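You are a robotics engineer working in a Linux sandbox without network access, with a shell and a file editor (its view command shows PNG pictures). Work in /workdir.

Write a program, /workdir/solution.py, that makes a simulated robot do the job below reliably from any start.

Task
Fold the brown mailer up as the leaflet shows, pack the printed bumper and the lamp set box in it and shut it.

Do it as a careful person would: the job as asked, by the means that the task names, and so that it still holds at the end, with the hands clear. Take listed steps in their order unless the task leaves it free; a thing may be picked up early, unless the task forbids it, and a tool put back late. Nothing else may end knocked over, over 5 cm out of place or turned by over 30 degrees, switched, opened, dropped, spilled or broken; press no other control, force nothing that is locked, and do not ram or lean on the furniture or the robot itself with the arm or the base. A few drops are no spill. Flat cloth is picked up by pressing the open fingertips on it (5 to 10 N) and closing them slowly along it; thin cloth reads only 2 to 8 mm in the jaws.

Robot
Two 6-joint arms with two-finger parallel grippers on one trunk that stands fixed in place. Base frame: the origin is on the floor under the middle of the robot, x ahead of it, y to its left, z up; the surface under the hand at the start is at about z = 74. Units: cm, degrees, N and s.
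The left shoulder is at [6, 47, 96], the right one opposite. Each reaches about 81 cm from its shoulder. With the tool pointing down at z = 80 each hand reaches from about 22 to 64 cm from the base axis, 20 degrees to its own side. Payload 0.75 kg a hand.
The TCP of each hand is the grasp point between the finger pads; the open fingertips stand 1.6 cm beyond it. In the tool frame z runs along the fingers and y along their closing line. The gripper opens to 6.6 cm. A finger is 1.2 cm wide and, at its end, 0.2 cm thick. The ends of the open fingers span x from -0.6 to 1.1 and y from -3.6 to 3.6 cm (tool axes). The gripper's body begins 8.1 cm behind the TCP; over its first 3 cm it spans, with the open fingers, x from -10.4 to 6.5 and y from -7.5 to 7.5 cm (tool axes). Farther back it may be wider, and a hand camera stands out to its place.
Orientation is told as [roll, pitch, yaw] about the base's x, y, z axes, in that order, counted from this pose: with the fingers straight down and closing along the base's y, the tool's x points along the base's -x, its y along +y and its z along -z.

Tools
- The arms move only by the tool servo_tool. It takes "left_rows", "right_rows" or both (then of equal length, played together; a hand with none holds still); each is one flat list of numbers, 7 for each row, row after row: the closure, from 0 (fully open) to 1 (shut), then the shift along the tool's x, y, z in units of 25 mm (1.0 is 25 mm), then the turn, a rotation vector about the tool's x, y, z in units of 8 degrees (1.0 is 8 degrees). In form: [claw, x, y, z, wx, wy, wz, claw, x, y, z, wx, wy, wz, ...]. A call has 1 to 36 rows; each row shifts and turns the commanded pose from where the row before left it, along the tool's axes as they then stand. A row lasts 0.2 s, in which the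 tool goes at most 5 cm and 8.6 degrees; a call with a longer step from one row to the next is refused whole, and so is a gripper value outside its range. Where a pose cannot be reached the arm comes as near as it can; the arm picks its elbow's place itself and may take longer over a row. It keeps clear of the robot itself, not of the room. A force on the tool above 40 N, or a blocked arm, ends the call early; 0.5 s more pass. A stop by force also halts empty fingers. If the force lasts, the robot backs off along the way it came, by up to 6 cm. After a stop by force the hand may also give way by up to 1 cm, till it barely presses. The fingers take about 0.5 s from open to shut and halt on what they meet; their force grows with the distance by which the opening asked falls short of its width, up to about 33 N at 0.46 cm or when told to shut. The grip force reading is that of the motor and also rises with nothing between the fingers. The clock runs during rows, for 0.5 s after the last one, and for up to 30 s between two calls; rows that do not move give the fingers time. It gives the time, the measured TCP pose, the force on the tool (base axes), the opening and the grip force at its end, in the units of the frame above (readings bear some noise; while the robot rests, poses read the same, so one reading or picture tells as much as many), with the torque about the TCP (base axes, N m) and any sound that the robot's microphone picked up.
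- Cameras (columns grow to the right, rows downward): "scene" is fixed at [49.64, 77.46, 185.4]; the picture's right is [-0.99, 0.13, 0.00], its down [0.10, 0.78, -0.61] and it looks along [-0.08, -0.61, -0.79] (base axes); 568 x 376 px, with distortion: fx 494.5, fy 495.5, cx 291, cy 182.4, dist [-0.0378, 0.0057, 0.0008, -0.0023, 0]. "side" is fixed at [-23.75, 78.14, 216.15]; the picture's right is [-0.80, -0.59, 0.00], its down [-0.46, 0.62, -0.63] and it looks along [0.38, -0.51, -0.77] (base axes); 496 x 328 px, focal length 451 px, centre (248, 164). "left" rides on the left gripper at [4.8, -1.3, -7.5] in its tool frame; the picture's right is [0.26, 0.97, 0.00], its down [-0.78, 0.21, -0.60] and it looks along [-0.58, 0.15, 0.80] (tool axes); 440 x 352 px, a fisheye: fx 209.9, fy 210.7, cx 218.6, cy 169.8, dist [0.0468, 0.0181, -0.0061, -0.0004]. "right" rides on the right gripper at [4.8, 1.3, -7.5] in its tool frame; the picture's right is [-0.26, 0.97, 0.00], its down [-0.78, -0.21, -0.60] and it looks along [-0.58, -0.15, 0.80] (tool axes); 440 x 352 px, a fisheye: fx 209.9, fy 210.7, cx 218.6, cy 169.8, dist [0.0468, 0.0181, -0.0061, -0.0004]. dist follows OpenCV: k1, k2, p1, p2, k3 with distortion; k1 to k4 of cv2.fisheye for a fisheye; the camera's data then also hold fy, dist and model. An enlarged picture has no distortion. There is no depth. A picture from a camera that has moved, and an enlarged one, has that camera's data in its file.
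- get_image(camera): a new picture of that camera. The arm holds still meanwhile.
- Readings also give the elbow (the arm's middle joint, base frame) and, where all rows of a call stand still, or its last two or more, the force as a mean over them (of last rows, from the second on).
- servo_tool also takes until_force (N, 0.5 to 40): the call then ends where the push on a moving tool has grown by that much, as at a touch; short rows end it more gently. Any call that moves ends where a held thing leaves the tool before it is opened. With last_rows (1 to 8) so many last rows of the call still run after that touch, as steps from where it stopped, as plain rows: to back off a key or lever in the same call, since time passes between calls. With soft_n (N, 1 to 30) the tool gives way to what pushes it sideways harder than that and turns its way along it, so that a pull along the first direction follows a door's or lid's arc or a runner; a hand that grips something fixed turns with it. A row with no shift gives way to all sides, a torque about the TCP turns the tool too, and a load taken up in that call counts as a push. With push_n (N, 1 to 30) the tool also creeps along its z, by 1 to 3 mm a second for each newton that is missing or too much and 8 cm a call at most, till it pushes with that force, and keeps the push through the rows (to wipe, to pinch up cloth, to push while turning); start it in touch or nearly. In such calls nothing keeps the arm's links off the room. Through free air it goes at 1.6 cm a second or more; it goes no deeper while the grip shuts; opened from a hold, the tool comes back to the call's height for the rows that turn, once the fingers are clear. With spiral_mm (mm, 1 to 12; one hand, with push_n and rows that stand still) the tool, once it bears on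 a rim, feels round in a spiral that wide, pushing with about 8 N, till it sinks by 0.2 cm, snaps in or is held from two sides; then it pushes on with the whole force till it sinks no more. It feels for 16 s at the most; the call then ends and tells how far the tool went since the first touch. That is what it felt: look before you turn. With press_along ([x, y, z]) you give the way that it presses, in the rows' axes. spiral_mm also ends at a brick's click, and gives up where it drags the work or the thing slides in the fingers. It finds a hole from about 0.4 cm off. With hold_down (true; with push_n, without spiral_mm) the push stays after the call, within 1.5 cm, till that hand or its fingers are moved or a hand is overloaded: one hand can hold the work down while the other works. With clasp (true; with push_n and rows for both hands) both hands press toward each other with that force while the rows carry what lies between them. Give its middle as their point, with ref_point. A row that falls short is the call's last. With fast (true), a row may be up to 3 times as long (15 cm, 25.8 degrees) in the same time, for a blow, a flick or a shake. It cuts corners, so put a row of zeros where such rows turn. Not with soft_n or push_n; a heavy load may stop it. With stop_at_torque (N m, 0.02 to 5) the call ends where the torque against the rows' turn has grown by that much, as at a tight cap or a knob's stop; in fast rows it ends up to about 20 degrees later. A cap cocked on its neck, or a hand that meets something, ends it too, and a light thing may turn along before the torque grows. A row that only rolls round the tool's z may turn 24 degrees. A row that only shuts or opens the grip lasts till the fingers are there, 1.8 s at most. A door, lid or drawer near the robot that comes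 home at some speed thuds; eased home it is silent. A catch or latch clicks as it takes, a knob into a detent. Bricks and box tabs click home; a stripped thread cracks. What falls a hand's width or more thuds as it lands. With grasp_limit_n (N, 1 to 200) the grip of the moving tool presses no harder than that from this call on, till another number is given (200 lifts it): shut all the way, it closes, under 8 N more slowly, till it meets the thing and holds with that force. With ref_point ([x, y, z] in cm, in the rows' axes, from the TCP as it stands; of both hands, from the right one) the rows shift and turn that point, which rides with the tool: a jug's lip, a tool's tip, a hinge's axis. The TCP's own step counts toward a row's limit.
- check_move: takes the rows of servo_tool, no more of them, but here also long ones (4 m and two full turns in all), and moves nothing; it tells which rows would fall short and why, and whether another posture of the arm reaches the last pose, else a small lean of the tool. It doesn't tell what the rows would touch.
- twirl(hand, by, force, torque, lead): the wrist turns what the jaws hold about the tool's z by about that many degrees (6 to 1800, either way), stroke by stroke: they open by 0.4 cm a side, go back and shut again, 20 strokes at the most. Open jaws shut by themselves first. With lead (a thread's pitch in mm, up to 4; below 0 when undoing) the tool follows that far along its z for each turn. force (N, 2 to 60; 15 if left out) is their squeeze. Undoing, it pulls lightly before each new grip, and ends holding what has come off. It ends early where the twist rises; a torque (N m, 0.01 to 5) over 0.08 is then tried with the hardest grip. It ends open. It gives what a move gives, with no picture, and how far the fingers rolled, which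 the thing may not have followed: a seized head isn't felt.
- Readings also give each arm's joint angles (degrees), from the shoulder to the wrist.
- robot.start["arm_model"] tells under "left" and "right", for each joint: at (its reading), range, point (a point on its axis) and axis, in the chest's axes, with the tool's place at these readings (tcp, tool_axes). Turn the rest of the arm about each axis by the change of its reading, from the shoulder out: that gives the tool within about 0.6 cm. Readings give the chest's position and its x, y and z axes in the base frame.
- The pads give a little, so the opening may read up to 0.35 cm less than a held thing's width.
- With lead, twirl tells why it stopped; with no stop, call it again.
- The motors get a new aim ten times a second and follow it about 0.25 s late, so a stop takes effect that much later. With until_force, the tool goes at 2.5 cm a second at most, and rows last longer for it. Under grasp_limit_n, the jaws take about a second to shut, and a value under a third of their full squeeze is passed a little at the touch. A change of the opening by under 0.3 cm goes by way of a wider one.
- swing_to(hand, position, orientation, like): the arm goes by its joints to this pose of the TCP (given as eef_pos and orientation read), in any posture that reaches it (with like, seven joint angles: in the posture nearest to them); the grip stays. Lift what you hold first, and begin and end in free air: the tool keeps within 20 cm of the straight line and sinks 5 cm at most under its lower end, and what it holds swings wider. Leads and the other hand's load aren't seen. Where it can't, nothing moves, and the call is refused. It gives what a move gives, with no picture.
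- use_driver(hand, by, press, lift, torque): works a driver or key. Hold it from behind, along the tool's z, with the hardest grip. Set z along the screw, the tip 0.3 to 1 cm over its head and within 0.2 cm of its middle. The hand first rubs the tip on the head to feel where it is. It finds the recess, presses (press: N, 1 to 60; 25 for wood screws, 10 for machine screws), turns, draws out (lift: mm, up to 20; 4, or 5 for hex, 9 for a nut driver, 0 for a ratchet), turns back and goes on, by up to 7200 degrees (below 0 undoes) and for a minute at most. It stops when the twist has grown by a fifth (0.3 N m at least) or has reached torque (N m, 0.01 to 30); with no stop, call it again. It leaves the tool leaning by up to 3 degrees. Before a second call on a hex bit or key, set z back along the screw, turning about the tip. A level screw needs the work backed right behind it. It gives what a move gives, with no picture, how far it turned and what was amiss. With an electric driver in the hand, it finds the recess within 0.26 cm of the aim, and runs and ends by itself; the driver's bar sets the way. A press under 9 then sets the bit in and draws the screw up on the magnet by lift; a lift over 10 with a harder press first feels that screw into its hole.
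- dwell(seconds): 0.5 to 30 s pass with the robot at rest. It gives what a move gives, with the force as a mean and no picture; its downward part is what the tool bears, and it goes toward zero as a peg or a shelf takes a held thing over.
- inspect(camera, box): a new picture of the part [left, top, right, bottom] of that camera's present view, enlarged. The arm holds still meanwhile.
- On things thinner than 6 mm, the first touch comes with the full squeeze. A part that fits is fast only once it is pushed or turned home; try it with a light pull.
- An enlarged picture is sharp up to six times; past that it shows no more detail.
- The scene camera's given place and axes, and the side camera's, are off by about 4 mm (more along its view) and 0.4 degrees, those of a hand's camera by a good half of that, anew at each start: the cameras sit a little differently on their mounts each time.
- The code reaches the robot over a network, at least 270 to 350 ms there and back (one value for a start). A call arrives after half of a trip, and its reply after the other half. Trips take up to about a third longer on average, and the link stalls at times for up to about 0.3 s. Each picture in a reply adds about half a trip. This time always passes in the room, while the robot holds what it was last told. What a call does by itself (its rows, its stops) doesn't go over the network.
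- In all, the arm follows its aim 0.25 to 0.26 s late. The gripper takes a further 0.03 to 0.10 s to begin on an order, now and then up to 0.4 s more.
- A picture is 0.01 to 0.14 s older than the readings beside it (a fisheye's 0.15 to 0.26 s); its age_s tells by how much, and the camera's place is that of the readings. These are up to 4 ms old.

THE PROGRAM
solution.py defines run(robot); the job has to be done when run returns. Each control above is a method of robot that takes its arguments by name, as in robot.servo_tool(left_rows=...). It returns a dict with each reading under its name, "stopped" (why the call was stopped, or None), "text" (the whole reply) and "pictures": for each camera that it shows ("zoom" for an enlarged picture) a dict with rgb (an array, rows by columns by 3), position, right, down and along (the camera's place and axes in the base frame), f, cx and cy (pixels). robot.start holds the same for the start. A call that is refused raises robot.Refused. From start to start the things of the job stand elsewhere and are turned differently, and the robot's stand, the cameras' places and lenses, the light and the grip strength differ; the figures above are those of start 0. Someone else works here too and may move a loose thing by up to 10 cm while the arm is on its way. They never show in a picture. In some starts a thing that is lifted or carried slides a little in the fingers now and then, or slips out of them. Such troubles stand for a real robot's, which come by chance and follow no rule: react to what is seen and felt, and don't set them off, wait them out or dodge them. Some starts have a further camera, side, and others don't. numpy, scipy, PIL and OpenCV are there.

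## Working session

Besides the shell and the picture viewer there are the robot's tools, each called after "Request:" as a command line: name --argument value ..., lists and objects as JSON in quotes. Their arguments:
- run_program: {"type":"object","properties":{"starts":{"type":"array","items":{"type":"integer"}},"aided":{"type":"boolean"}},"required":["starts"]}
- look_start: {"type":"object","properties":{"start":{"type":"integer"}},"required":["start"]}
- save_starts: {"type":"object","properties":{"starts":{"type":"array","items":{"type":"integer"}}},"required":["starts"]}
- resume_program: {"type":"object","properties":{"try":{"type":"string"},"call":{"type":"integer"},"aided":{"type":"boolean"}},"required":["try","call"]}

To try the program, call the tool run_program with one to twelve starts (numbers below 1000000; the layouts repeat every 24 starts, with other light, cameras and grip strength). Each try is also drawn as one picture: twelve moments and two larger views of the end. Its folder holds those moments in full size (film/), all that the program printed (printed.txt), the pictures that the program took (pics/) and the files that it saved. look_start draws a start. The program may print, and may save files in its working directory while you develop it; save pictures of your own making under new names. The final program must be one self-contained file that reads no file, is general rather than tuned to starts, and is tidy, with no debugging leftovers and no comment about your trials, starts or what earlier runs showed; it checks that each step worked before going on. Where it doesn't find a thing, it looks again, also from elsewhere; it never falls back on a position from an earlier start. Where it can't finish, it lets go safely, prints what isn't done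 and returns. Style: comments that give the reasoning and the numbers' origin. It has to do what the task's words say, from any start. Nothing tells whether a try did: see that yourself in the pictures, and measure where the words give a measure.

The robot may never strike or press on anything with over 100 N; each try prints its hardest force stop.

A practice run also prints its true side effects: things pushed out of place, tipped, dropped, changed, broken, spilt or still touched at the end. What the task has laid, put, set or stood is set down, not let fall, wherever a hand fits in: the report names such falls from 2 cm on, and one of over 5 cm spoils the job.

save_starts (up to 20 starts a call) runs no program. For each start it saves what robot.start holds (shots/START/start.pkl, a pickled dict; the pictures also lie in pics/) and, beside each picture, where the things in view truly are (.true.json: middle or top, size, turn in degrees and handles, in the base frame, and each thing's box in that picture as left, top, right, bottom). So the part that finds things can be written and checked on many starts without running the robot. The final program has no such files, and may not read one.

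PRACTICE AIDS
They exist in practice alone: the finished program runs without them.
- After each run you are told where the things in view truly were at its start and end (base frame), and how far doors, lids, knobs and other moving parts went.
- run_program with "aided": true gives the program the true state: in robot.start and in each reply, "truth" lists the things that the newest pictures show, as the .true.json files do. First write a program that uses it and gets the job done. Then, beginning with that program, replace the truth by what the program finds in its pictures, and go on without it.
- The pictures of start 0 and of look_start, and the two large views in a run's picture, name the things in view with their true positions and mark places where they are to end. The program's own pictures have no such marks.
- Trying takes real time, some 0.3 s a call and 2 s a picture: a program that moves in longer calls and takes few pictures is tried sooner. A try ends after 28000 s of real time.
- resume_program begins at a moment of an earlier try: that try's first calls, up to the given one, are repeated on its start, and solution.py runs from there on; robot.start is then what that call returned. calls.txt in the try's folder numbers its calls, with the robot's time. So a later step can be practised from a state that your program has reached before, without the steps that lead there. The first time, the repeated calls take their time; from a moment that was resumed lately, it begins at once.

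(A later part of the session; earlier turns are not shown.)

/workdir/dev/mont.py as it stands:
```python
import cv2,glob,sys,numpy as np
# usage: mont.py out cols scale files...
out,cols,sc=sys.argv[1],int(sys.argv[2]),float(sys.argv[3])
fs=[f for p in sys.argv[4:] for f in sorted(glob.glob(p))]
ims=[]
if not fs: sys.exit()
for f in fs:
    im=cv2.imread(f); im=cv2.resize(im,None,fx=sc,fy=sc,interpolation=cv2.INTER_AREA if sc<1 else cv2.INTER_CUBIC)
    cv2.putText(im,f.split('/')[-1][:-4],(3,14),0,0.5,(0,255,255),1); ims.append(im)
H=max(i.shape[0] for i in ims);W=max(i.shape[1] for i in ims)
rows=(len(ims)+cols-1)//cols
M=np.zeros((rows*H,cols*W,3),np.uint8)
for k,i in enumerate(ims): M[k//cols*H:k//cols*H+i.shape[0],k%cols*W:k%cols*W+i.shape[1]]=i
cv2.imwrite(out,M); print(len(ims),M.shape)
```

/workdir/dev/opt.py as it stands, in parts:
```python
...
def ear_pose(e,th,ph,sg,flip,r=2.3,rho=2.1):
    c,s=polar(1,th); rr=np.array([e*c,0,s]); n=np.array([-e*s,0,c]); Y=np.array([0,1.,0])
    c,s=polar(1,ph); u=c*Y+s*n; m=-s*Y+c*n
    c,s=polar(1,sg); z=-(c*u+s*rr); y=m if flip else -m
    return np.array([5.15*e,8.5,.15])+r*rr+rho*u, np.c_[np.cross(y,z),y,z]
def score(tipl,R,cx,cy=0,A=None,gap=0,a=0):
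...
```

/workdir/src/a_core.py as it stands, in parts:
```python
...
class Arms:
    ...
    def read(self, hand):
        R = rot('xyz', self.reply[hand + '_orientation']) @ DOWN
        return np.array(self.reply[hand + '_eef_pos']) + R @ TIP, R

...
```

```bash
cd /workdir && cat src/b_see.py && cat dev/devlib.py
```

```text
# Half of the die line, traced from the flat mailer: X toward the lid, Y to the left, cm from the middle of the base.
EDGES = {
    'front': [[(-10.9, 1.1), (-10.9, 8.5)]],
    'front ear': [[(-10.62, 8.7), (-10.62, 10.75), (-9.07, 13.15), (-5.87, 13.15)]],
    'back ear': [[(5.87, 13.15), (9.07, 13.15), (10.62, 10.75), (10.62, 8.7)]],
    'flap': [[(-5.25, 13.4), (-5.25, 14.7)], [(-4.84, 15.0), (-4.54, 20.85), (-1.0, 20.85)],
             [(1.0, 20.85), (4.54, 20.85), (4.84, 15.0)], [(5.25, 14.7), (5.25, 13.4)]],
    'lid': [[(11.8, 9.4), (12.77, 10.6), (14.16, 11.7), (15.44, 12.52), (18.46, 12.52), (20.1, 7.8)],
            [(21.0, 7.15), (23.66, 7.15), (25.3, 6.5), (25.96, 4.85), (25.96, 0.)]],
}
CREASES = {
    'base': [[(-5.15, 0.), (-5.15, 8.5)], [(5.15, 0.), (5.15, 8.5)], [(-5.0, 8.82), (-1.4, 8.82)], [(1.4, 8.82), (5.0, 8.82)]],
    'front ear': [[(-10.5, 8.5), (-5.6, 8.5)], [(-5.35, 8.9), (-5.35, 12.8)]],
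    'back ear': [[(10.5, 8.5), (5.6, 8.5)], [(5.35, 8.9), (5.35, 12.8)]],
    'flap': [[(-4.8, 14.97), (4.8, 14.97)]],
    'lid': [[(10.93, 0.), (10.93, 7.7)], [(20.9, 0.), (20.9, 7.1)], [(11.4, 7.7), (20.0, 7.7)]],
    'slot': [[(-1.0, 8.13), (1.0, 8.13)]],
}


def pieces(parts=None, length=1.6):
    """The die line cut into short pieces: rows of middle (3), half length vector (3), outward normal (3), is-a-crease."""
    rows = []
    for crease, table in enumerate((EDGES, CREASES)):
        for part, lines in table.items():
            for s in (1, -1):
                if parts is not None and part not in parts and (part, s) not in parts:
                    continue
                for line in lines:
                    for a, b in zip(np.array(line[:-1]), np.array(line[1:])):
                        n = max(1, round(np.linalg.norm(b - a) / length))
                        half, normal = (b - a) / n / 2, unit([a[1] - b[1], b[0] - a[0]])
                        for i in range(n):
                            middle = a + half * (2 * i + 1)
                            rows.append([middle[0], s * middle[1], 0.3, half[0], s * half[1], 0, normal[0], s * normal[1], 0, crease])
    return np.array(rows)


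class View:
    """One picture with its camera; points are in the base frame."""

    def __init__(self, picture):
        self.cam, self.rgb = picture, picture['rgb'].astype(np.float32) + 2
        self.place = np.array(picture['position'], float)
        self.axes = np.c_[picture['right'], picture['down'], picture['along']]
        self.light = np.log(self.rgb.mean(2))
        smooth = cv2.GaussianBlur(self.rgb, (0, 0), 1)
        warm = np.log(smooth[..., 0] / smooth[..., 2])
        # Card and wood are warm in colour, the robot, floor and leaflet are neutral; thin dark cuts survive the opening.
        bright = self.light > np.percentile(self.light, 60)
        other = (warm < 0.45 * np.percentile(warm[bright], 70)) | (self.light < np.percentile(self.light, 90) - 1.7)
        other = cv2.morphologyEx(other.astype(np.uint8), cv2.MORPH_OPEN, np.ones((7, 7), np.uint8))
        self.clear = 1 - cv2.dilate(other, np.ones((7, 7), np.uint8)).astype(np.float32)

    def project(self, points):
        c, d = self.cam, (points - self.place) @ self.axes
        r = np.hypot(d[..., 0], d[..., 1]) + 1e-9
        k = c.get('dist')
        if c.get('model') == 'fisheye':
            t = np.minimum(np.arctan2(r, d[..., 2]), 1.5)
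            x, y = np.moveaxis(d[..., :2], -1, 0) * t * (1 + k[0] * t**2 + k[1] * t**4 + k[2] * t**6 + k[3] * t**8) / r
        else:
            x, y = np.moveaxis(d[..., :2], -1, 0) / np.maximum(d[..., 2], 0.5 * r)
            if k is not None:
                q = x * x + y * y
                g = 1 + k[0] * q + k[1] * q * q
                x, y = x * g + 2 * k[2] * x * y + k[3] * (q + 2 * x * x), y * g + k[2] * (q + 2 * y * y) + 2 * k[3] * x * y
        return np.stack([c['cx'] + c['f'] * x, c['cy'] + c.get('fy', c['f']) * y], -1)

    def sample(self, image, pixels):
        flat = pixels.reshape(len(pixels), -1, 2).astype(np.float32)
        return cv2.remap(image, flat, None, cv2.INTER_LINEAR).reshape(pixels.shape[:-1] + image.shape[2:])

    def shift(self, change, pivot):
        """Turns the camera about the pivot and shifts it."""
        R = Rot.from_rotvec(change[3:]).as_matrix()
        self.place, self.axes = pivot + R @ (self.place - pivot) + change[:3], R @ self.axes

    def evidence(self, lines, reach):
        """For each piece: how much the picture looks like it at each pixel step across it, and that step's pose derivative."""
        middle, half, normal, crease = lines[:, :3], lines[:, 3:6], lines[:, 6:9], lines[:, 9] > 0
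        facing = ((self.place - middle) * normal).sum(1) > 0
        middle = middle - np.outer(facing & ~crease, [0, 0, 0.3])
        at = self.project(middle)
        along = (self.project(middle + half) - self.project(middle - half)) / 2
        across = along[:, ::-1] * [1, -1] / (np.linalg.norm(along, axis=1)[:, None] + 1e-9)
        scale = ((self.project(middle + 0.1 * normal) - at) * across).sum(1) * 10
        across, scale = across * np.sign(scale)[:, None], abs(scale)
        steps = np.arange(-reach - 8, reach + 9.)
        grid = at[:, None, None] + steps[:, None, None] * across[:, None, None] + np.linspace(-0.9, 0.9, 7)[:, None] * along[:, None, None]
        profile, clear = self.sample(self.light, grid).mean(2), self.sample(self.clear, grid).min(2) > 0.99
        index = np.arange(8, len(steps) - 8)
        width = np.where(crease, np.clip(np.round(0.5 * scale), 2, 8), np.clip(np.round(0.1 * scale), 1, 3)).astype(int)[:, None]
        row = np.arange(len(lines))[:, None]
        inner, here, outer = profile[row, index - width], profile[row, index], profile[row, index + width]
        strength = np.where(crease[:, None], ((inner + outer) / 2 - here - 0.25 * abs(inner - outer)) / 0.05, (outer - inner) / 0.12)
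        valid = clear[row, index - width] & clear[row, index + width] & (scale[:, None] > 1.5)
        return np.tanh(strength) * valid, valid, middle, at, across

    def register(self, lines, pivot, spread, seed=0):
        """Moves the camera till the lines lie on their images; returns the move and the mean evidence of the pieces in sight."""
        rng, spread = np.random.default_rng(seed), np.asarray(spread, float)
        total, cov = np.zeros(6), np.diag(spread**2)
        for blur, reach, tries in ((4., 45, 4000), (2.5, 25, 1200), (1.2, 12, 600), (0.6, 8, 400)):
            strength, valid, middle, at, across = self.evidence(lines, reach)
            moves = [np.eye(3)[i] + 0 * middle for i in range(3)] + [np.cross(np.eye(3)[i], middle - pivot) for i in range(3)]
            slope = np.stack([((self.project(middle - 0.002 * m) - at) * across).sum(1) / 0.002 for m in moves], 1)
            gain = cv2.GaussianBlur(np.maximum(strength, -0.2).astype(np.float32), (0, 1), blur) * max(1, blur / 1.5)
            gain[:, [0, -1]] = 0
            mean, row = np.zeros(6), np.arange(len(lines))
            for _ in range(6):
                # Cross-entropy search: the best few per cent of the drawn moves give the next draw.
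                trial = rng.multivariate_normal(mean, cov, tries)
                place = np.clip(np.round(trial @ slope.T).astype(int) + reach, 0, 2 * reach)
                score = gain[row, place].sum(1) - 0.25 * (((total + trial) / spread)**2).sum(1)
                best = trial[np.argsort(-score)[:max(25, tries // 60)]]
                mean, cov = best.mean(0), np.cov(best.T) * 1.3 + 1e-12 * np.eye(6)
            self.shift(mean, pivot)
            pivot, total = pivot + mean[:3], total + mean
            seen = valid[:, reach]
            cov = np.linalg.inv(slope[seen].T @ slope[seen] / (max(1, seen.sum()) * (0.6 * blur)**2) + np.diag(4 / spread**2))
        strength, valid = self.evidence(lines, 1)[:2]
        return total, strength.max(1).sum() / max(1, valid[:, 1].sum()), int(valid[:, 1].sum())


def placed(lines, origin, heading):
    R = rot('Z', heading)
    return np.c_[lines[:, :3] @ R.T + origin, lines[:, 3:6] @ R.T, lines[:, 6:9] @ R.T, lines[:, 9]]


# ---------------------------------------------------------------- dev only
from scipy.spatial import cKDTree
import sys
SHORT={'front wall':'F','back wall':'B','lid':'lid','tuck flap':'tuck'}
for s_ in('left','right'):
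    for a_,b_ in(('front ear','fe'),('back ear','be'),('outer wall','o'),('wall top','t'),('inner wall','i'),('lid wing','w')): SHORT[s_+' '+a_]=s_[0].upper()+b_
def _grid(xs,ys,ds,st=1.2):
    g=[np.linspace(a,b,max(2,int(np.ceil(abs(b-a)/st))+1)) for a,b in(xs,ys,ds)]
    G=np.stack(np.meshgrid(*g,indexing='ij'),-1); m=np.ones(G.shape[:3],bool); m[1:-1,1:-1,1:-1]=0
    return G[m]*[1,1,-1]
BODYP={'rail':np.r_[_grid((-2.2,2.0),(-7.5,7.5),(9,11.5)),_grid((-3.3,3.3),(-3.5,3.5),(9,11.5))],'cam':_grid((4.1,6.5),(-2.5,2.5),(8.7,11)),
       'big':np.r_[_grid((-10.9,-6.5),(-2.5,2.5),(10.5,15.5)),_grid((-6.5,-3),(-2,2),(13,15.5))],'wrist':_grid((-3,3),(-3,3),(11.5,23),1.5)}
def hand_pts(h,tip,R,gap):
    o={k:tip+v@R.T for k,v in BODYP.items()}
    f=[(x,s*(gap/2+y),-d) for d in np.arange(3,9.1,1) for s in(1,-1) for x in np.linspace(-min(3,.55+.38*d),min(3,.55+.28*d),4) for y in(.087*d,min(2.6,.2+.43*d))]
    o['fing']=tip+np.array(f)@R.T
    q,_=ik(h,tip,R); az,up=np.radians([-SIDE[h]*q[0],q[1]+11.31]); E=np.array([6,47*SIDE[h],96])+UPPER*np.array([np.sin(up)*np.cos(az),np.sin(up)*np.sin(az),np.cos(up)])
    W=tip-R@TIP-HAND*R[:,2]; u=unit(W-E); a=unit(np.cross(u,[0,0,1])); c=np.cross(u,a)
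    o['arm']=np.array([E+(W-E)*t+2.8*(a*np.cos(k)+c*np.sin(k)) for t in np.linspace(0,1,12) for k in np.arange(6)*1.047])
    return o
def panel_pts(A):
    g=lambda k:A.get(k,0.)
    def rect(T,x0,x1,y0,y1,keep=None):
        p=_grid((x0,x1),(y0,y1),(0,0),0.9)
        if keep: p=p[keep(p)]
        return p@T[0].T+T[1]
    def hinge(T,ax,pt,a):
        R=Rot.from_rotvec(np.radians(a)*np.array(ax,float)).as_matrix(); pt=np.array(pt,float); return T[0]@R,T[0]@(pt-R@pt)+T[1]
    I=(np.eye(3),np.array([0,0,.15])); F=hinge(I,(0,1,0),(-5.15,0,0),g('F')); B=hinge(I,(0,-1,0),(5.15,0,0),g('B')); L=hinge(B,(0,-1,0),(10.93,0,0),g('lid')); K=hinge(L,(0,-1,0),(20.9,0,0),g('tuck'))
    o={'F':rect(F,-10.92,-5.15,-8.5,8.5),'B':rect(B,5.15,10.93,-8.5,8.5),'lid':rect(L,10.93,20.9,-7.7,7.7),'tuck':rect(K,20.9,26,-7.5,7.5)}
    for n,s in(('L',1),('R',-1)):
        o[n+'fe']=rect(hinge(F,(s,0,0),(0,8.5*s,0),g(n+'fe')),-10.7,-5.5,8.5*s,13*s); o[n+'be']=rect(hinge(B,(s,0,0),(0,8.5*s,0),g(n+'be')),5.5,10.7,8.5*s,13*s)
        o[n+'w']=rect(hinge(L,(s,0,0),(0,7.7*s,0),g(n+'w')),11.2,20.5,7.7*s,12*s,lambda p:abs(p[:,1])-7.7<(p[:,0]-11)*.9)
        O=hinge(I,(s,0,0),(0,8.82*s,0),g(n+'o')); T=hinge(O,(s,0,0),(0,14.63*s,0),g(n+'t')); N=hinge(T,(s,0,0),(0,15.31*s,0),g(n+'i'))
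        o[n+'o']=rect(O,-5.15,5.15,8.82*s,14.63*s); o[n+'i']=rect(N,-4.9,4.9,15.31*s,20.9*s)
    return o
class Dev:
    """mixin: logs, truth, clearance"""
    def __init__(s,robot):
        s.log=open('log.txt','a'); s.ang={}; s.n=0; s.true=None; s.items={}; s.tag=''; s.quiet=False; s.warn=[]; s.seen=set(); s.mock=type(robot).__name__=='M'; s.shown={}
        s.cams=dict(robot.start.get('pictures',{})); super().__init__(robot); s.take(robot.start); s.shown=dict(s.ang)
    def L(s,*a): print(*a,file=s.log,flush=True)
    def take(s,r):
        tr=r.get('truth',[])
        if isinstance(tr,dict): tr=tr['things']
        for t in tr:
            n=t['name'].replace('brown mailer ','')
            if n in SHORT: s.ang[SHORT[n]]=t['now']
            elif t['name']=='brown mailer': s.true=(np.array(t['centre']),(t['yaw']+90+180)%360-180,t['tilt'])
            else: s.items[n]=t
    def sync(s):
        if s.true is not None: s.origin=np.r_[s.true[0][:2],TABLE]; s.heading=s.true[1]
    def call(s,name,**k):
        r=super().call(name,**k); s.n+=1; s.take(r)
        if r.get('stopped') or 'short' in r.get('text',''): s.L('   STOP',s.n,r.get('stopped'),[l[:200] for l in r['text'].split('\n') if 'short' in l])
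        for l in r.get('text','').split('\n'):
            if l and not l.startswith(('clock','left_','right_','chest','stopped','truth')) and l[:25] not in s.seen: s.L('   TEXT',s.n,l[:250]); s.seen|={l[:25]}-{l[:25]*('sound' in l or 'click' in l or 'force' in l)}
        return r
    def follow(s,steps,tag='',**k):
        w=[]; N=len(next(iter(steps.values()))); hh=(99,''); tb=(99,'')
        for h in steps:
            Q=[ik(h,*s.pose(h,g)) for g in steps[h]]; q=np.array([x[0] for x in Q]); d=max(x[1] for x in Q)
            if d>59.8 or abs(q[:,5]).max()>168 or abs(q[:,3]).max()>168 or q[:,1].max()>68 or q[:,4].min()<8 or q[:,4].max()>122 or q[:,2].max()>165: w.append(f'IK {h[0]} d{d:.1f} {q.min(0).round().astype(int).tolist()} {q.max(0).round().astype(int).tolist()}')
        for i in sorted(set(range(0,N,2 if s.mock else 99))|{N-1}):
            Pn={}
            for h in SIDE:
                g=steps[h][i] if h in steps else s.goal[h]; Pn[h]=hand_pts(h,*s.pose(h,g),g[7])
            nm={h:np.concatenate([[k_]*len(v) for k_,v in Pn[h].items()]) for h in SIDE}; A={h:np.vstack(list(Pn[h].values())) for h in SIDE}
            d,j=cKDTree(A['left']).query(A['right'],distance_upper_bound=4); m=d.argmin()
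            if d[m]<hh[0]: hh=(d[m],f"{nm['left'][j[m]]}/{nm['right'][m]}@{i}/{N}")
            for h in steps:
                m=A[h][:,2].argmin()
                if nm[h][m]!='fing' and A[h][m,2]-TABLE<tb[0]: tb=(A[h][m,2]-TABLE,h[0]+nm[h][m])
        if hh[0]<2.2: w.append(f'HH {hh[0]:.1f} {hh[1]}')
        if tb[0]<1.0: w.append(f'TB {tb[0]:.1f} {tb[1]}')
        if s.true is not None:
            pp=panel_pts(s.ang); Rb=rot('Z',s.true[1]); ob=np.r_[s.true[0][:2],TABLE]
            pn=np.concatenate([[n]*len(p) for n,p in pp.items()]); T=cKDTree(np.vstack(list(pp.values()))); worst={}
            for i in sorted(set(range(0,N,2 if s.mock else 4))|{N-1}):
                for h in steps:
                    for k_,v in hand_pts(h,*s.pose(h,steps[h][i]),steps[h][i][7]).items():
                        pl=np.maximum(v[:,0]-17.5,v[:,2]-84).min()
                        if pl<1: worst[h[0]+k_+'~plat']=min(worst.get(h[0]+k_+'~plat',(9,0)),(pl,i))
                        if k_=='fing': continue
                        d,j=T.query((v-ob)@Rb,distance_upper_bound=3); m=d.argmin()
                        if d[m]<0.9: n=f'{h[0]}{k_}~{pn[j[m]]}'; worst[n]=min(worst.get(n,(9,0)),(d[m],i))
            w+=[f'{n} {d:.1f}@{i}/{N}' for n,(d,i) in worst.items()]
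        ok=super().follow(steps,**k)
        if tag or w or not ok or any(abs(v-s.shown.get(k,0))>3 for k,v in s.ang.items()): s.status(tag,list(steps),w)
        return ok
    def status(s,tag,hands=(),w=()):
        r=s.reply; t=f"{s.n} {tag}"; f=lambda v,n=1:','.join(f'{x:.{n}f}' for x in v)
        for h in hands:
            p,R=s.read(h); Z=rot('Z',-s.heading)
            t+=f" |{h[0]} {f(s.local(p))} e{f(Z@(p-s.goal[h][:3]))} F{f(Z@r[h+'_contact_force'],0)} w{r[h+'_width']:.2f}"
        if s.true is not None:
            t+=f" |box {f(s.local(s.true[0])[:2])} {s.true[1]-s.heading:.0f}"+(f" t{s.true[2]}" if s.true[2] else '')
            t+=''.join(f' {k}{v:.0f}' for k,v in sorted(s.ang.items()) if abs(v-s.shown.get(k,0))>1.4)
            s.shown.update({k:v for k,v in s.ang.items() if abs(v-s.shown.get(k,0))>1.4})
        s.L(t+(' !! '+'; '.join(w) if w else ''))
    def state(s): s.L('   STATE',' '.join(f'{k}{v:.0f}' for k,v in sorted(s.ang.items()) if abs(v)>.9),s.true)
    def zoom(s,cam,p,half):
        if cam not in s.cams:
            try: s.cams[cam]=s.call('get_image',camera=cam)['pictures'][cam]
            except Exception: return
        c=s.cams[cam];d=s.world(p)-c['position'];z=d@c['along']
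        u=c['cx']+c['f']*(d@c['right'])/z;v=c['cy']+c['f']*(d@c['down'])/z;w=half*c['f']/z
        H,Wd=c['rgb'].shape[:2]
        r=s.call('inspect',camera=cam,box=[int(max(0,u-1.5*w)),int(max(0,v-w)),int(min(Wd,u+1.5*w)),int(min(H,v+w))])
        cv2.imwrite(f'z{s.n:03d}.png',r['pictures']['zoom']['rgb'][:,:,::-1])
    def pic(s,cam):
        r=s.call('get_image',camera=cam); cv2.imwrite(f'z{s.n:03d}.png',r['pictures'][cam]['rgb'][:,:,::-1])
```

```bash
cd /workdir && for f in g h i j r1 r3; do echo "#### $f"; cat dev/$f.py; done; cat dev/mock.py; cat last.sh
```

```text
#### g
class Bot(Dev,Arms): pass
CX=36
def ismock(b): return type(b.robot).__name__=='M'
def both(b,path,*a,**k): return b.move({'left':path,'right':path},*a,**k)
def lag(b,h):
    return rot('Z',-b.heading)@(b.read(h)[0]-b.goal[h][:3])*[1,SIDE[h],1]
def hold(b,h,x,y,out=15,roll=0,back=0,gap=0,n=15):
    o=(back,out,roll,gap)
    b.move({h:[P(x,y,7,*o),P(x,y,1.5,*o),P(x,y,1.0,*o),P(x,y,0.6,*o),P(x,y,0.3,*o)]},20)
    b.press(h,n); b.status('held',[h]); b.sync(); b.held=(h,x,y,o)
def unhold(b,z=9):
    h,x,y,o=b.held
    b.move({h:[P(x,y,z,*o)]},12,tag='unhold'); b.settle(h)
def drag(b,x=CX,y=0,a=0,Y=11.5):
    b.sync(); F=lambda z:P(0,Y,z,0,8,0,0)
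    both(b,[F(10),F(1.5),F(1),F(.4),F(-.2)],20,tag='dpress'); b.sync()
    for i in range(3):
        t=np.array([x,y,TABLE]); d=t-np.r_[b.true[0][:2],TABLE]; da=a-b.true[1]
        if np.linalg.norm(d)<.8 and abs(da)<2.5: break
        b.origin=b.origin+d; b.heading+=da
        both(b,[F(-0.2)],6,18,tag='dragged')
        if ismock(b): b.robot.r['truth'][0].update(centre=[x,y,74.1],yaw=a-90); b.take(b.robot.r)
    both(b,[F(5)],10); b.sync()
def lift_edge(b,h,X,E,L,roll,d=1.2):
    """lifts a flat edge and leaves the outer finger under the panel; returns where the edge was felt or None"""
    mock=ismock(b); z0=0
    F=lambda y,z,dx=0:P(X+dx,y,z0+z,0,8,roll,OPEN,1 if roll==0 else -1)
    lead=[F(E+1,5),F(E+1.1,1.2),F(E+1.15,.6),F(E+1.2,.2)]
    for aim in np.arange(-.3,-1.6,-.35):
        b.move({h:lead+[F(E+1.25,aim)]},20,tag='touch'); lead=[]
        if lag(b,h)[2]>.25 or mock: break
    z0=aim+lag(b,h)[2]+.3*mock; at=99; behind=0; lead=[F(E+1.2,0)]; felt=None
    for aim in np.arange(E-.7,E-2.8,-.4):
        if not b.move({h:lead+[F(aim,.3*max(0,behind-.2),-.35)]},3,tag='seek'): break
        lead=[]; behind=lag(b,h)[1]+1.2*mock
        if (at-aim-behind<.17 and behind>.6) or behind>1.4 or mock: felt=aim+behind; break
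        at=aim+behind
    b.L('   edge',felt,'z0',round(z0,2))
    if felt is None: return None
    A=lambda f,r=L,d=d,dx=-.35:F(felt-L+polar(r,f)[0]-d,0.3+polar(r,f)[1],dx)
    b.move({h:[A(f) for f in np.linspace(0,48,7)]},5,tag='lift')
    b.move({h:[A(48,L,0,0),A(40,L+1,0,0),A(20,L+1.2,0,0),F(felt+1,.4),F(felt+.3,.3)]},10,tag='off')
    b.move({h:[F(felt-.7,.35),A(15,L-.3,.7,0),A(30,L-1,.7,0),A(42,L-1.5,.5,0)]},5,tag='under')
    return felt+.1-.5*mock
#### h
def framed(tip,R,gap,jaw=0,near=0.):
    back,out,roll=Rot.from_matrix(R@DOWN).as_euler('YXZ',degrees=True)
    return P(*tip,back,-out,(roll-near+180)%360-180+near,gap,jaw)
def on_ear(e,th,ph,sg,gap=0,jaw=0,r=2.3,rho=2.1,back=0,dy=0):
    c,s=polar(1,th); up,n,Y=np.array([e*c,0,s]),np.array([-e*s,0,c]),np.array([0,1.,0])
    c,s=polar(1,ph); u,m=c*Y+s*n,c*n-s*Y
    c,s=polar(1,sg); z=-(c*u+s*up)
    return framed(np.array([5.15*e,8.5+dy,.15])+r*up+rho*u-back*z,np.c_[np.cross(-m,z),-m,z],gap,jaw,-60*e)
WALL={-1:dict(sg=48,th=[0,50,90,110,140],ph=[85,85,0,-25,-40]),1:dict(sg=35,th=[0,30,60,90,110,140],ph=[80,72,38,-5,-45,-55])}
def wall(b,h,e,top=140):
    o=OTHER[h]; W=WALL[e]; sg=W['sg']; X=7.5*e; s1=15
    F=lambda y,z,gap=OPEN:P(X,y,z,0,8,0,gap,1); dy=0
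    b.move({h:[P(X,16,10,0,8,0)],o:[P(4*e,8,10,0,18,0,0)]},20)
    for k in range(3):
        hold(b,o,4*e,5,out=18,n=17)
        E=lift_edge(b,h,X,13.15,4.65,0,1.2+.15*k)
        if E is not None: dy=E-13.15
        g=on_ear(e,0,82,s1,dy=dy); g1=on_ear(e,0,82,s1,3,1,dy=dy+.4)
        b.move({h:[F(9.7+dy,2.2,4.5),g1,g,g]},6,tag='pinch')
        if b.reply[h+'_width']>.08 or ismock(b): break
        b.pic(h); b.move({h:[g1,g1,F(11,7,4)]},10); unhold(b,7)
    else: return False
    unhold(b,7); hold(b,o,0,17.5,20,n=17)
    A=lambda th,*a:on_ear(e,th,np.interp(th,[0,30],[82,np.interp(30,W['th'],W['ph'])]),*a,dy=dy)
    b.move({h:[A(t,s1) for t in(10,20,30,40,50,62,62,62)]},6,tag='first')
    b.move({h:[A(t,s1) for t in(50,40,30)]+[A(30,s1,1.2,1),A(30,s1,1.2,1)]},6,tag='loose')
    b.move({h:[A(30,(s1+sg)/2,1.2,1),A(30,sg,1.2,1),A(30,sg),A(30,sg)]},6,tag='again')
    G=lambda th,**k:on_ear(e,th,np.interp(th,W['th'],W['ph']),sg,dy=dy,**k)
    for a in ((30,90),(90,top)): b.move({h:[G(t) for t in np.arange(a[0]+5,a[1]+1,5)]},6,40,tag='over')
    b.wait(6); b.status('held')
    b.move({h:[G(t) for t in np.linspace(top,84,12)[1:]]},6,40,tag='back')
    b.move({h:[G(84,gap=2.5),G(84,gap=2.5),G(84,gap=2.5,back=7)]},10,tag='free'); b.settle(h)
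    unhold(b,9); return True
#### i
def grab(b,h,y=4.5,out=25):
    F=lambda z,gap,x=-5.2:P(x,y,z,0,out,90,gap)
    b.move({h:[P(-5,20,13,0,10,b.goal[h][6],4),P(-6,18,13,0,10,90,4),F(9,4.5,-5.5)]},20,80)
    b.move({h:[F(3.2,4.5,-5.5)]},10,tag='astride'); b.move({h:[F(3.2,0),F(3.2,0)]},tag='grab')
    b.press(h,15); b.status('held',[h]); b.sync()
def ungrab(b,h,y=4.5,out=25):
    F=lambda z,gap,x=-5.2:P(x,y,z,0,out,90,gap)
    b.move({h:[F(3.3,0),F(3.3,0)]}); b.restart(h); b.move({h:[F(3.3,4,-5.5),F(3.3,4,-5.5),F(10,4,-5.5),P(-6,18,13,0,10,90,4)]},15,tag='ungrab'); b.settle(h)
def ear(b,h,e,out=65,z=3.6,wait=3):
    x0=5.28
    def B(ph,rho=None):
        y,n=polar(rho or np.interp(ph,[90,180],[3.2,2.3]),ph)
        return P(e*(x0-n),8.5+y,z,-5*e,out,-90,np.clip(n+np.interp(ph,[60,90,110],[2.8,1.5,.15]),0,OPEN),-e)
    s=B(-50,4.5); s1=s.copy(); s1[1:3]=17,6
    b.move({h:[P(-3,20,13,0,10,b.goal[h][6],0),P(-3,20,13,0,10,-90,0)]*int(abs(b.goal[h][6]+90)>20)+[s1]},20,80); b.settle(h); b.move({h:[s]},10)
    b.move({h:[B(p) for p in(-30,-10,10,30)]},5,tag='break')
    b.move({h:[B(p) for p in(50,70,90)]},5,tag='sweep')
    b.move({h:[B(p) for p in(110,130,150)]},5,tag='sweep')
    c=P(e*(x0-.3),6.2,z,-5*e,out,-90,0); b.move({h:[c,c,c]},4,tag='clamp'); b.wait(wait)
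    b.move({h:[B(150),B(130),B(110),B(95),P(e*2.2,11,z+1,-5*e,out,-90,5,-e),P(e*2.2,16,7,-5*e,out,-90,3,-e)]},8,tag='free')
#### j
def flap(b,h,X=-2.8):
    F=lambda y,z,gap=OPEN,jaw=-1,out=8,x=None:P(X if x is None else x,y,z,0,out,-180,gap,jaw)
    b.move({h:[P(X,20,14,0,8,b.goal[h][6],OPEN),P(X,20,14,0,8,-180,OPEN)]},20,80)
    for k in range(2):
        E=lift_edge(b,h,X,20.85,5.85,-180,1.2+.15*k)
        if E is None: return
        dy=E-20.85
        b.move({h:[F(dy+16.6,3.2,4.5),F(dy+16.1,3.3,3),F(dy+15.6,3.4,0,0),F(dy+15.6,3.4,0,0)]},5,tag='pinch')
        if b.reply[h+'_width']>.08 or ismock(b): break
        b.move({h:[F(dy+16.3,3.4,3),F(dy+16.3,3.4,3),F(dy+18,9,4)]},10)
    def A(f,al):
        y,z=np.add(polar(6.25,f),polar(3.25,al)); return F(dy+8.82+y,z+.15,0,0,90-al)
    for fs in((10,20,30),(40,50,60),(70,80,90)): b.move({h:[A(f,np.interp(f,[0,90],[82,100])) for f in fs]},6,tag='raise')
    p=A(90,100); p[6:]=4,-1; q=A(70,100); q[6:]=4,0; q[4]=0; r=q.copy(); r[2]=13.5
    b.move({h:[p,q,r,F(19,13,OPEN,1,10)]},12,tag='open'); b.settle(h)
    roll(b,h,dy*0)
def roll(b,h,dy=0,X=-1.3):
    I=lambda y,z,gap,out=16:P(X,y+dy,z,0,out,-180,gap,1)
    Z=lambda:b.zoom('side',(0,6*SIDE[h],5),12)
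    b.move({h:[I(19,7,3.4),I(14,7,3.4),I(10,7.7,3.4),I(8.6,7.7,3.4)]},10,tag='upright')
    for p in((7.7,7.2,3.4),(7.45,6.4,3.2),(7.4,5.6,2.8),(7.4,4.9,2.2),(7.35,4.2,1.7),(7.3,3.4,1.6,12),(7.2,2.6,1.6,8),(7.2,1.6,1.6,4)): b.move({h:[I(*p),I(*p)]},4,tag='wipe')
    F=lambda z,gap,y=8.55,out=0: P(X,y+dy,z,0,out,-180,gap)
    b.move({h:[F(1.6,0),F(1.6,0),F(1.6,0)]},4,tag='clamp')
    b.move({h:[F(2.1,3),F(2.1,3),F(9,3),F(14,3,20,8)]},10,tag='free')
#### r1
def run(robot):
    b=Bot(robot); drag(b,36,1,0); wall(b,'left',-1); b.state()
    b.move({'left':[P(0,18,12,0,10,0,0)]},20)
    wall(b,'left',1); b.state()
    if not ismock(b) and min(b.ang['F'],b.ang['B'])<70: return
    b.move({'left':[P(0,19,10,0,20,0,0)]},15,60)
    grab(b,'right'); ear(b,'left',-1); b.state(); ear(b,'left',1); b.state()
    b.move({'left':[P(-3,20,13,0,10,-90,0)]},15,60)
    ungrab(b,'right')
    grab(b,'left'); ear(b,'right',-1); b.state(); ear(b,'right',1); b.state()
    b.move({'right':[P(0,20,12,0,30,-90,3)]},15,60); b.L('MARK',b.n)
    flap(b,'right'); b.state(); b.zoom('scene',(0,0,5),14)
#### r3
def run(robot):
    b=Bot(robot)
    b.sync(); b.state()
    b.move({'right':[P(0,20,12,0,30,-90,3)]},15,60); b.settle('right')
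    flap(b,'right'); b.state()
# kinematic stand-in: python3 dev/mock.py [start]  (runs solution.py, perfect arms, box fixed)
import sys,os,pickle,json,glob,numpy as np
from scipy.spatial.transform import Rotation as Rot
n=sys.argv[1] if len(sys.argv)>1 else '6'
st=pickle.load(open(f'/workdir/shots/{n}/start.pkl','rb')); D=np.diag([-1.,1,-1])
class M:
    Refused=RuntimeError
    def __init__(s):
        s.start=st; s.r={k:v for k,v in st.items() if k!='pictures'}; s.r['truth']=[{'name':'brown mailer','centre':[float(os.environ.get('CX',36)),0,74.1],'yaw':-90,'tilt':0}]; st['truth']=s.r['truth']; s.r['truth'][0]['centre'][1]=float(os.environ.get('CY',0)); s.r['text']=''; s.r['stopped']=None; s.t=0
    def servo_tool(s,**k):
        for h in('left','right'):
            if h+'_rows' not in k: continue
            p=np.array(s.r[h+'_eef_pos'],float); R=Rot.from_euler('xyz',s.r[h+'_orientation'],degrees=True).as_matrix()@D
            rows=np.array(k[h+'_rows']).reshape(-1,7); assert len(rows)<=36
            for w in rows:
                assert np.linalg.norm(w[1:4])<=2.0 and np.linalg.norm(w[4:])<=1.075,w
                p=p+R@w[1:4]*2.5; R=R@Rot.from_rotvec(np.radians(w[4:]*8)).as_matrix()
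            s.r[h+'_eef_pos']=p; s.r[h+'_orientation']=Rot.from_matrix(R@D).as_euler('xyz',degrees=True); s.r[h+'_width']=6.6*(1-w[0])
        return dict(s.r)
    def dwell(s,**k): return dict(s.r)
    def swing_to(s,hand,position,orientation,**k): s.r[hand+'_eef_pos']=position; s.r[hand+'_orientation']=orientation; return dict(s.r)
    def get_image(s,camera): return dict(s.r,pictures=st['pictures'])
    def inspect(s,camera,box): return dict(s.r,pictures={'zoom':st['pictures']['scene']})
src=open('/workdir/solution.py').read(); os.makedirs('/tmp/mock',exist_ok=True); os.chdir('/tmp/mock')
for f in glob.glob('*'): os.remove(f)
g={}; exec(compile(src,'solution.py','exec'),g); m=M()
for kv in os.environ.get('ANG','').split():
    k,v=kv.split('='); m.r['truth'].append({'name':{b:a for a,b in g['SHORT'].items()}[k],'now':float(v)})
for h in('left','right'):
    if os.environ.get('UP'): m.r[h+'_eef_pos']=st[h+'_eef_pos']=[35,22 if h=='left' else -18,90]
g['run'](m)
for l in open('log.txt'):
    if '!!' in l: print(l.split('|')[0],l.split('!!')[1],end='')
d=$(ls -d runs/* | tail -1); cat $d/log.txt | tail -${3:-80}; tail -5 $d/printed.txt; python3 dev/mont.py /tmp/a.png ${1:-3} ${2:-0.8} "$d/z*.png"
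```

```bash
cd /workdir && cat dev/opt.py && cat dev/cal3.py | head -60 && python3 - <<'E'
import json
t=json.load(open('shots/6/pics/000_scene.true.json')) if __import__('os').path.exists('shots/6/pics/000_scene.true.json') else None
print(__import__('os').listdir('shots/6/pics'))
for x in t['things']:
    if 'now' not in x: print(x)
E
```

```text
import numpy as np
exec(open('/workdir/src/a_core.py').read()); exec(open('/workdir/dev/devlib.py').read())
def ear_pose(e,th,ph,sg,flip,r=2.3,rho=2.1):
    c,s=polar(1,th); rr=np.array([e*c,0,s]); n=np.array([-e*s,0,c]); Y=np.array([0,1.,0])
    c,s=polar(1,ph); u=c*Y+s*n; m=-s*Y+c*n
    c,s=polar(1,sg); z=-(c*u+s*rr); y=m if flip else -m
    return np.array([5.15*e,8.5,.15])+r*rr+rho*u, np.c_[np.cross(y,z),y,z]
def score(tipl,R,cx,cy=0,A=None,gap=0,a=0):
    Z=rot('Z',a); tip=Z@tipl+[cx,cy,TABLE]; Rw=Z@R; q,d=ik('left',tip,Rw); H=hand_pts('left',tip,Rw,gap)
    body=np.vstack([v for k,v in H.items() if k!='fing']); tb=body[:,2].min()-TABLE
    pl=np.maximum(body[:,0]-17.5,body[:,2]-84).min()
    pc=9
    if A is not None:
        pp=np.vstack(list(panel_pts(A).values()))@Z.T+[cx,cy,TABLE]; pc=min(9,cKDTree(body).query(pp,distance_upper_bound=5)[0].min())
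    m=dict(d=(60-d)/1.5,J6=(q[4]-5)/6,J6h=(126-q[4])/5,J5=(175-abs(q[3]))/6,J7=(175-abs(q[5]))/6,J2=(70-q[1])/3,J4=(168-q[2])/4,tb=tb,pl=pl,pc=pc)
    return m,q
exec(open('/workdir/dev/cal2.py').read().split("W=np")[0])
for s in(6,31,22): print(s,[F[s,'left',i][0][:3].round(2) for i in(1,2)],F[s,'right',13][0][:3].round(2))
W=1/np.array([.12,.12,.12,.006,.006,.006])
def M(k,sig):
    x,qq,n,pv,Rt,p,o,a=F[k]; J,q=jac(k[1],pv,Rt)
    B=np.eye(6)[:,[0,1,2,5]].copy(); B[:3,3]=np.cross([0,0,1],pv-o); B[:,3]*=.017
    T=np.zeros((6,6)); T[:3,:3]=Rt; T[3:,3:]=Rt*.017
    com=pv-Rt@TIP-9*Rt[:,2]-1.5*Rt[:,0]; tau=np.array([J[2,i]+np.cross(J[3:,i],com-pv)[2] for i in range(6)])
    return np.c_[J,B,T,J[:,1:5]*tau[1:5]*5]*sig, x-(J[:,1:5]*tau[1:5]*5)@SG
for SG in(np.zeros(4),np.array([0,-.4,.9,.5])):
 for use in([0,9,10,15],[0,9,11,18,19,14],[0,9,11,18,19,14,16,3],list(range(20))):
  for nm,sig in(('j+b',[1,1,1,3,1.5,1.5]+[.6]*4+[0]*10),('+t',[1,1,1,3,1.5,1.5]+[.6]*4+[.2]*3+[.3]*3+[0]*4),('+s',[1,1,1,3,1.5,1.5]+[.6]*4+[.2]*3+[.3]*3+[.6]*4)):
    R=[]
    for s in(6,31,22):
      for h in SIDE:
        A,b=zip(*[M((s,h,i),np.array(sig)) for i in range(20)]); A=np.array(A); b=np.array(b)
        a_=(A[use]*W[:,None]).reshape(-1,20); d=np.linalg.solve(a_.T@a_+np.eye(20),a_.T@(b[use]*W).ravel()); R.append(b-A@d)
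    R=np.array(R); print(SG[2],len(use),nm,'rms',np.sqrt((R[...,:3]**2).mean((0,1))),'p95',np.percentile(abs(R[...,:3]),95,axis=(0,1)),'rot',np.degrees(np.sqrt((R[...,3:]**2).mean())).round(2))
print(np.c_[np.arange(20),R[:3*2:2].mean(0)[:,:3],R[1::2].mean(0)[:,:3],np.degrees(R[::2].mean(0)[:,3:])])
['000_scene.png', '000_left.json', '000_left.png', '000_side.true.json', '000_scene.json', '000_scene.true.json', '000_right.true.json', '000_right.png', '000_left.true.json', '000_side.json', '000_right.json', '000_side.png']
{'name': 'brown mailer', 'centre': [37.9, 1.3, 74.1], 'size': [17.6, 10.3, 0.3], 'yaw': -96.0, 'tilt': 0, 'foot_top_z': [74.0, 74.3], 'box': [279, 184, 353, 252]}
{'name': 'printed bumper', 'centre': [34.1, 37.4, 74.8], 'size': [11.6, 2.4, 1.7], 'yaw': 142.0, 'tilt': 0, 'foot_top_z': [74.0, 75.7], 'box': [206, 132, 248, 143]}
{'name': 'brown mailer inside', 'top': [38.3, 1.2, 74.3], 'size': [13.2, 7.6], 'yaw': -96.0}
{'name': 'lamp set box', 'centre': [33.4, -26.6, 74.9], 'size': [7.0, 4.2, 1.8], 'yaw': -78.0, 'tilt': 0, 'foot_top_z': [74.0, 75.8]}
```

View /workdir/start0/pics/000_scene.png

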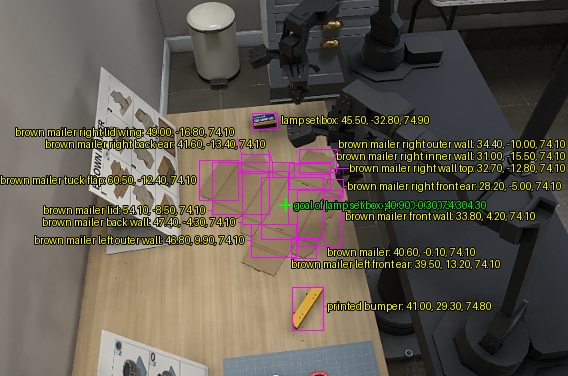

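```bash
cd /workdir && cat > /tmp/o1.py <<'E'
exec(open('/workdir/dev/opt.py').read())
for sg in (35,):
  for cx,cy in((36,1),(34.5,3)):
    print('sg',sg,cx,cy)
    for th in(110,125,140,150,160,168):
        row=''
        for ph in(-25,-35,-45,-55,-65,-75,-85):
            t,R=ear_pose(1,th,ph,sg,0)
            m,q=score(t,R,cx,cy,dict(F=82,Lfe=-20,B=th,Lbe=ph,lid=min(0,153-th)*2))
            k=min(m,key=m.get); row+=f' {ph}:{k}{m[k]:.1f}({q[3]:.0f},{q[4]:.0f},{q[5]:.0f})'
        print(th,row)
E
python3 /tmp/o1.py
```

```text
sg 35 36 1
110  -25:pc2.2(73,49,-153) -35:pc2.5(59,55,-146) -45:pc2.7(49,63,-142) -55:pc3.1(41,72,-139) -65:d3.2(34,82,-138) -75:d1.4(29,93,-138) -85:J2-1.2(25,108,-137)
125  -25:J7-0.6(89,38,-178) -35:J71.8(69,40,-164) -45:pc2.7(52,46,-153) -55:pc3.1(40,53,-146) -65:pc3.6(30,62,-142) -75:pc4.1(22,71,-141) -85:d2.9(16,81,-141)
140  -25:pc2.0(118,34,146) -35:J71.7(93,28,165) -45:J70.5(65,28,-172) -55:pc3.1(42,34,-154) -65:pc3.6(26,42,-143) -75:pc4.1(15,51,-138) -85:pc4.6(7,61,-136)
150  -25:pc1.0(138,37,121) -35:pc2.5(121,26,133) -45:J62.3(89,19,161) -55:J72.2(47,20,-162) -65:pc3.6(21,28,-140) -75:pc4.1(7,38,-131) -85:pc4.6(-1,49,-128)
160  -25:tb-0.0(154,45,101) -35:pc1.6(149,30,103) -45:pc1.6(136,17,111) -55:J60.3(79,7,164) -65:J61.5(7,14,-127) -75:pc1.9(-9,26,-116) -85:pc1.7(-15,38,-115)
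168  -25:tb-1.2(163,52,89) -35:pc0.6(163,38,85) -45:pc0.8(166,23,80) -55:J5-0.5(178,9,64) -65:J60.3(-51,7,-70) -75:pc0.3(-34,20,-91) -85:pc0.3(-31,33,-98)
sg 35 34.5 3
110  -25:pc2.2(75,49,-158) -35:pc2.5(61,54,-150) -45:pc2.7(50,62,-145) -55:pc3.1(42,70,-143) -65:pc3.6(35,78,-141) -75:d3.0(29,88,-141) -85:d1.4(23,98,-142)
125  -25:J7-0.2(92,39,176) -35:J71.0(72,40,-169) -45:pc2.7(55,45,-158) -55:pc3.1(41,51,-150) -65:pc3.6(31,59,-145) -75:pc4.1(23,68,-143) -85:d4.5(16,76,-143)
140  -25:pc2.0(121,36,141) -35:pc2.5(98,29,158) -45:J7-0.6(70,28,-179) -55:J72.7(45,32,-159) -65:pc3.6(28,39,-146) -75:pc4.1(16,48,-140) -85:pc4.6(8,57,-137)
150  -25:pc1.0(140,40,118) -35:pc2.5(125,28,128) -45:J62.4(97,19,151) -55:J70.8(55,18,-170) -65:J63.3(24,25,-144) -75:pc4.1(8,35,-133) -85:pc4.6(-1,45,-128)
160  -25:tb-0.0(154,48,99) -35:pc1.6(150,34,100) -45:pc1.6(141,19,105) -55:J60.4(104,7,138) -65:J61.0(9,11,-130) -75:pc1.9(-10,23,-115) -85:pc1.7(-16,35,-113)
168  -25:tb-1.2(163,56,88) -35:pc0.6(164,41,84) -45:pc0.8(166,26,78) -55:J5-0.4(177,12,65) -65:J60.0(-79,5,-42) -75:pc0.3(-39,17,-85) -85:pc0.3(-34,30,-94)
```

```bash
cd /workdir && mkdir -p old && cp -r src dev/devlib.py old/ && python3 - <<'E'
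import json,glob
for n in range(24):
    T={}
    for f in glob.glob(f'shots/{n}/pics/*.true.json'):
        for x in json.load(open(f))['things']: T[x['name']]=x
    m=T['brown mailer']; b=T.get('printed bumper'); l=T.get('lamp set box')
    print(n,m['centre'],round(m['yaw']+90),'B',b and (b['centre'][:2],b['yaw'],b['size']),'L',l and (l['centre'][:2],l['yaw'],l['size']),[k for k in T if 'mailer' not in k and k not in('printed bumper','lamp set box')])
E
python3 - <<'E'
import pickle
s=pickle.load(open('/workdir/shots/6/start.pkl','rb'))
for k,v in s['pictures']['left'].items():
    if k!='rgb': print(k,v)
print(s['left_eef_pos'],s['left_orientation'])
E
```

```text
0 [40.6, -0.1, 74.1] -32 B ([41.0, 29.3], 50.0, [11.6, 2.4, 1.7]) L ([45.5, -32.8], -176.0, [7.0, 4.2, 1.8]) []
1 [35.4, -9.5, 74.1] 19 B ([38.8, 18.7], -49.0, [11.6, 2.4, 1.7]) L ([40.6, -42.3], -35.0, [7.0, 4.2, 1.8]) []
2 [38.2, -2.9, 74.1] 32 B ([42.0, 29.7], -71.0, [11.6, 2.4, 1.7]) L ([54.5, -30.9], -32.0, [7.0, 4.2, 1.8]) []
3 [38.5, 1.7, 74.1] 35 B ([32.6, 30.7], 170.0, [11.6, 2.4, 1.7]) L ([45.3, -28.2], 13.0, [7.0, 4.2, 1.8]) []
4 [38.9, 5.5, 74.1] 64 B ([23.0, 27.3], -154.0, [11.6, 2.4, 1.7]) L ([37.7, -29.6], 47.0, [7.0, 4.2, 1.8]) []
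5 [37.4, -5.8, 74.1] -14 B ([51.5, 25.8], -1.0, [11.6, 2.4, 1.7]) L ([46.0, -27.3], -160.0, [7.0, 4.2, 1.8]) []
6 [37.9, 1.3, 74.1] -6 B ([34.1, 37.4], 142.0, [11.6, 2.4, 1.7]) L ([33.4, -26.6], -78.0, [7.0, 4.2, 1.8]) []
7 [35.4, 0.2, 74.1] 13 B ([50.4, 33.4], 136.0, [11.6, 2.4, 1.7]) L ([35.5, -34.4], -30.0, [7.0, 4.2, 1.8]) []
8 [32.1, 0.4, 74.1] 8 B ([38.3, 27.6], -68.0, [11.6, 2.4, 1.7]) L ([27.7, -26.8], -139.0, [7.0, 4.2, 1.8]) []
9 [37.9, -11.2, 74.1] 4 B ([49.3, 27.1], 28.0, [11.6, 2.4, 1.7]) L ([38.9, -43.6], 179.0, [7.0, 4.2, 1.8]) []
10 [31.7, 1.8, 74.1] -27 B ([53.8, 19.4], -78.0, [11.6, 2.4, 1.7]) L ([34.3, -28.1], -163.0, [7.0, 4.2, 1.8]) ['brass weight ring', 'back rim half', 'wheel stand', 'axle nut']
11 [32.3, 1.4, 74.1] -34 B ([27.7, 26.2], 129.0, [11.6, 2.4, 1.7]) L ([44.2, -27.2], -113.0, [7.0, 4.2, 1.8]) []
12 [34.9, -3.2, 74.1] -21 B ([41.5, 21.8], 5.0, [11.6, 2.4, 1.7]) L ([31.8, -30.3], -34.0, [7.0, 4.2, 1.8]) []
13 [32.1, 2.6, 74.1] -20 B ([33.8, 30.9], 129.0, [11.6, 2.4, 1.7]) L ([36.5, -24.6], 167.0, [7.0, 4.2, 1.8]) []
14 [35.6, -12.5, 74.1] -10 B ([40.7, 13.5], 171.0, [11.6, 2.4, 1.7]) L ([53.9, -33.5], 38.0, [7.0, 4.2, 1.8]) []
15 [43.9, 8.3, 74.1] 214 B ([50.9, 31.4], 151.0, [11.6, 2.4, 1.7]) L ([43.5, -33.7], 157.0, [7.0, 4.2, 1.8]) ['beadlock ring', 'front rim half', 'centre cap']
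16 [35.7, -4.7, 74.1] 13 B ([40.4, 25.1], 143.0, [11.6, 2.4, 1.7]) L ([45.6, -32.2], -17.0, [7.0, 4.2, 1.8]) []
17 [34.3, -2.3, 74.1] 6 B ([43.9, 26.1], 50.0, [11.6, 2.4, 1.7]) L ([49.0, -30.9], -170.0, [7.0, 4.2, 1.8]) []
18 [37.1, 3.1, 74.1] 18 B ([35.9, 35.3], -14.0, [11.6, 2.4, 1.7]) L ([36.4, -25.1], -59.0, [7.0, 4.2, 1.8]) []
19 [46.2, 12.6, 74.1] -86 B ([43.4, 37.0], 115.0, [11.6, 2.4, 1.7]) L ([57.8, -23.7], -38.0, [7.0, 4.2, 1.8]) []
20 [31.3, -2.0, 74.1] 19 B ([24.5, 24.6], -27.0, [11.6, 2.4, 1.7]) L ([27.0, -28.6], 114.0, [7.0, 4.2, 1.8]) []
21 [34.4, 7.7, 74.1] -3 B ([42.8, 48.3], 20.0, [11.6, 2.4, 1.7]) L ([38.8, -25.7], -124.0, [7.0, 4.2, 1.8]) []
22 [36.4, -5.0, 74.1] 5 B ([44.6, 24.8], -161.0, [11.6, 2.4, 1.7]) L ([45.7, -35.9], 173.0, [7.0, 4.2, 1.8]) []
23 [34.7, 4.3, 74.1] 256 B ([30.8, 33.9], -56.0, [11.6, 2.4, 1.7]) L ([34.0, -32.3], 17.0, [7.0, 4.2, 1.8]) []
position [ 27.25  14.04 110.48]
right [-0.2541  0.9671  0.0125]
down [0.7806 0.1975 0.593 ]
along [ 0.571   0.1604 -0.8051]
f 209.9
cx 218.6
cy 169.8
fy 210.7
dist [ 0.0468  0.0181 -0.0061 -0.0004]
model fisheye
age_s 0.234
[31.94, 15.32, 102.97] [0.6, 0.4, -0.2]
```

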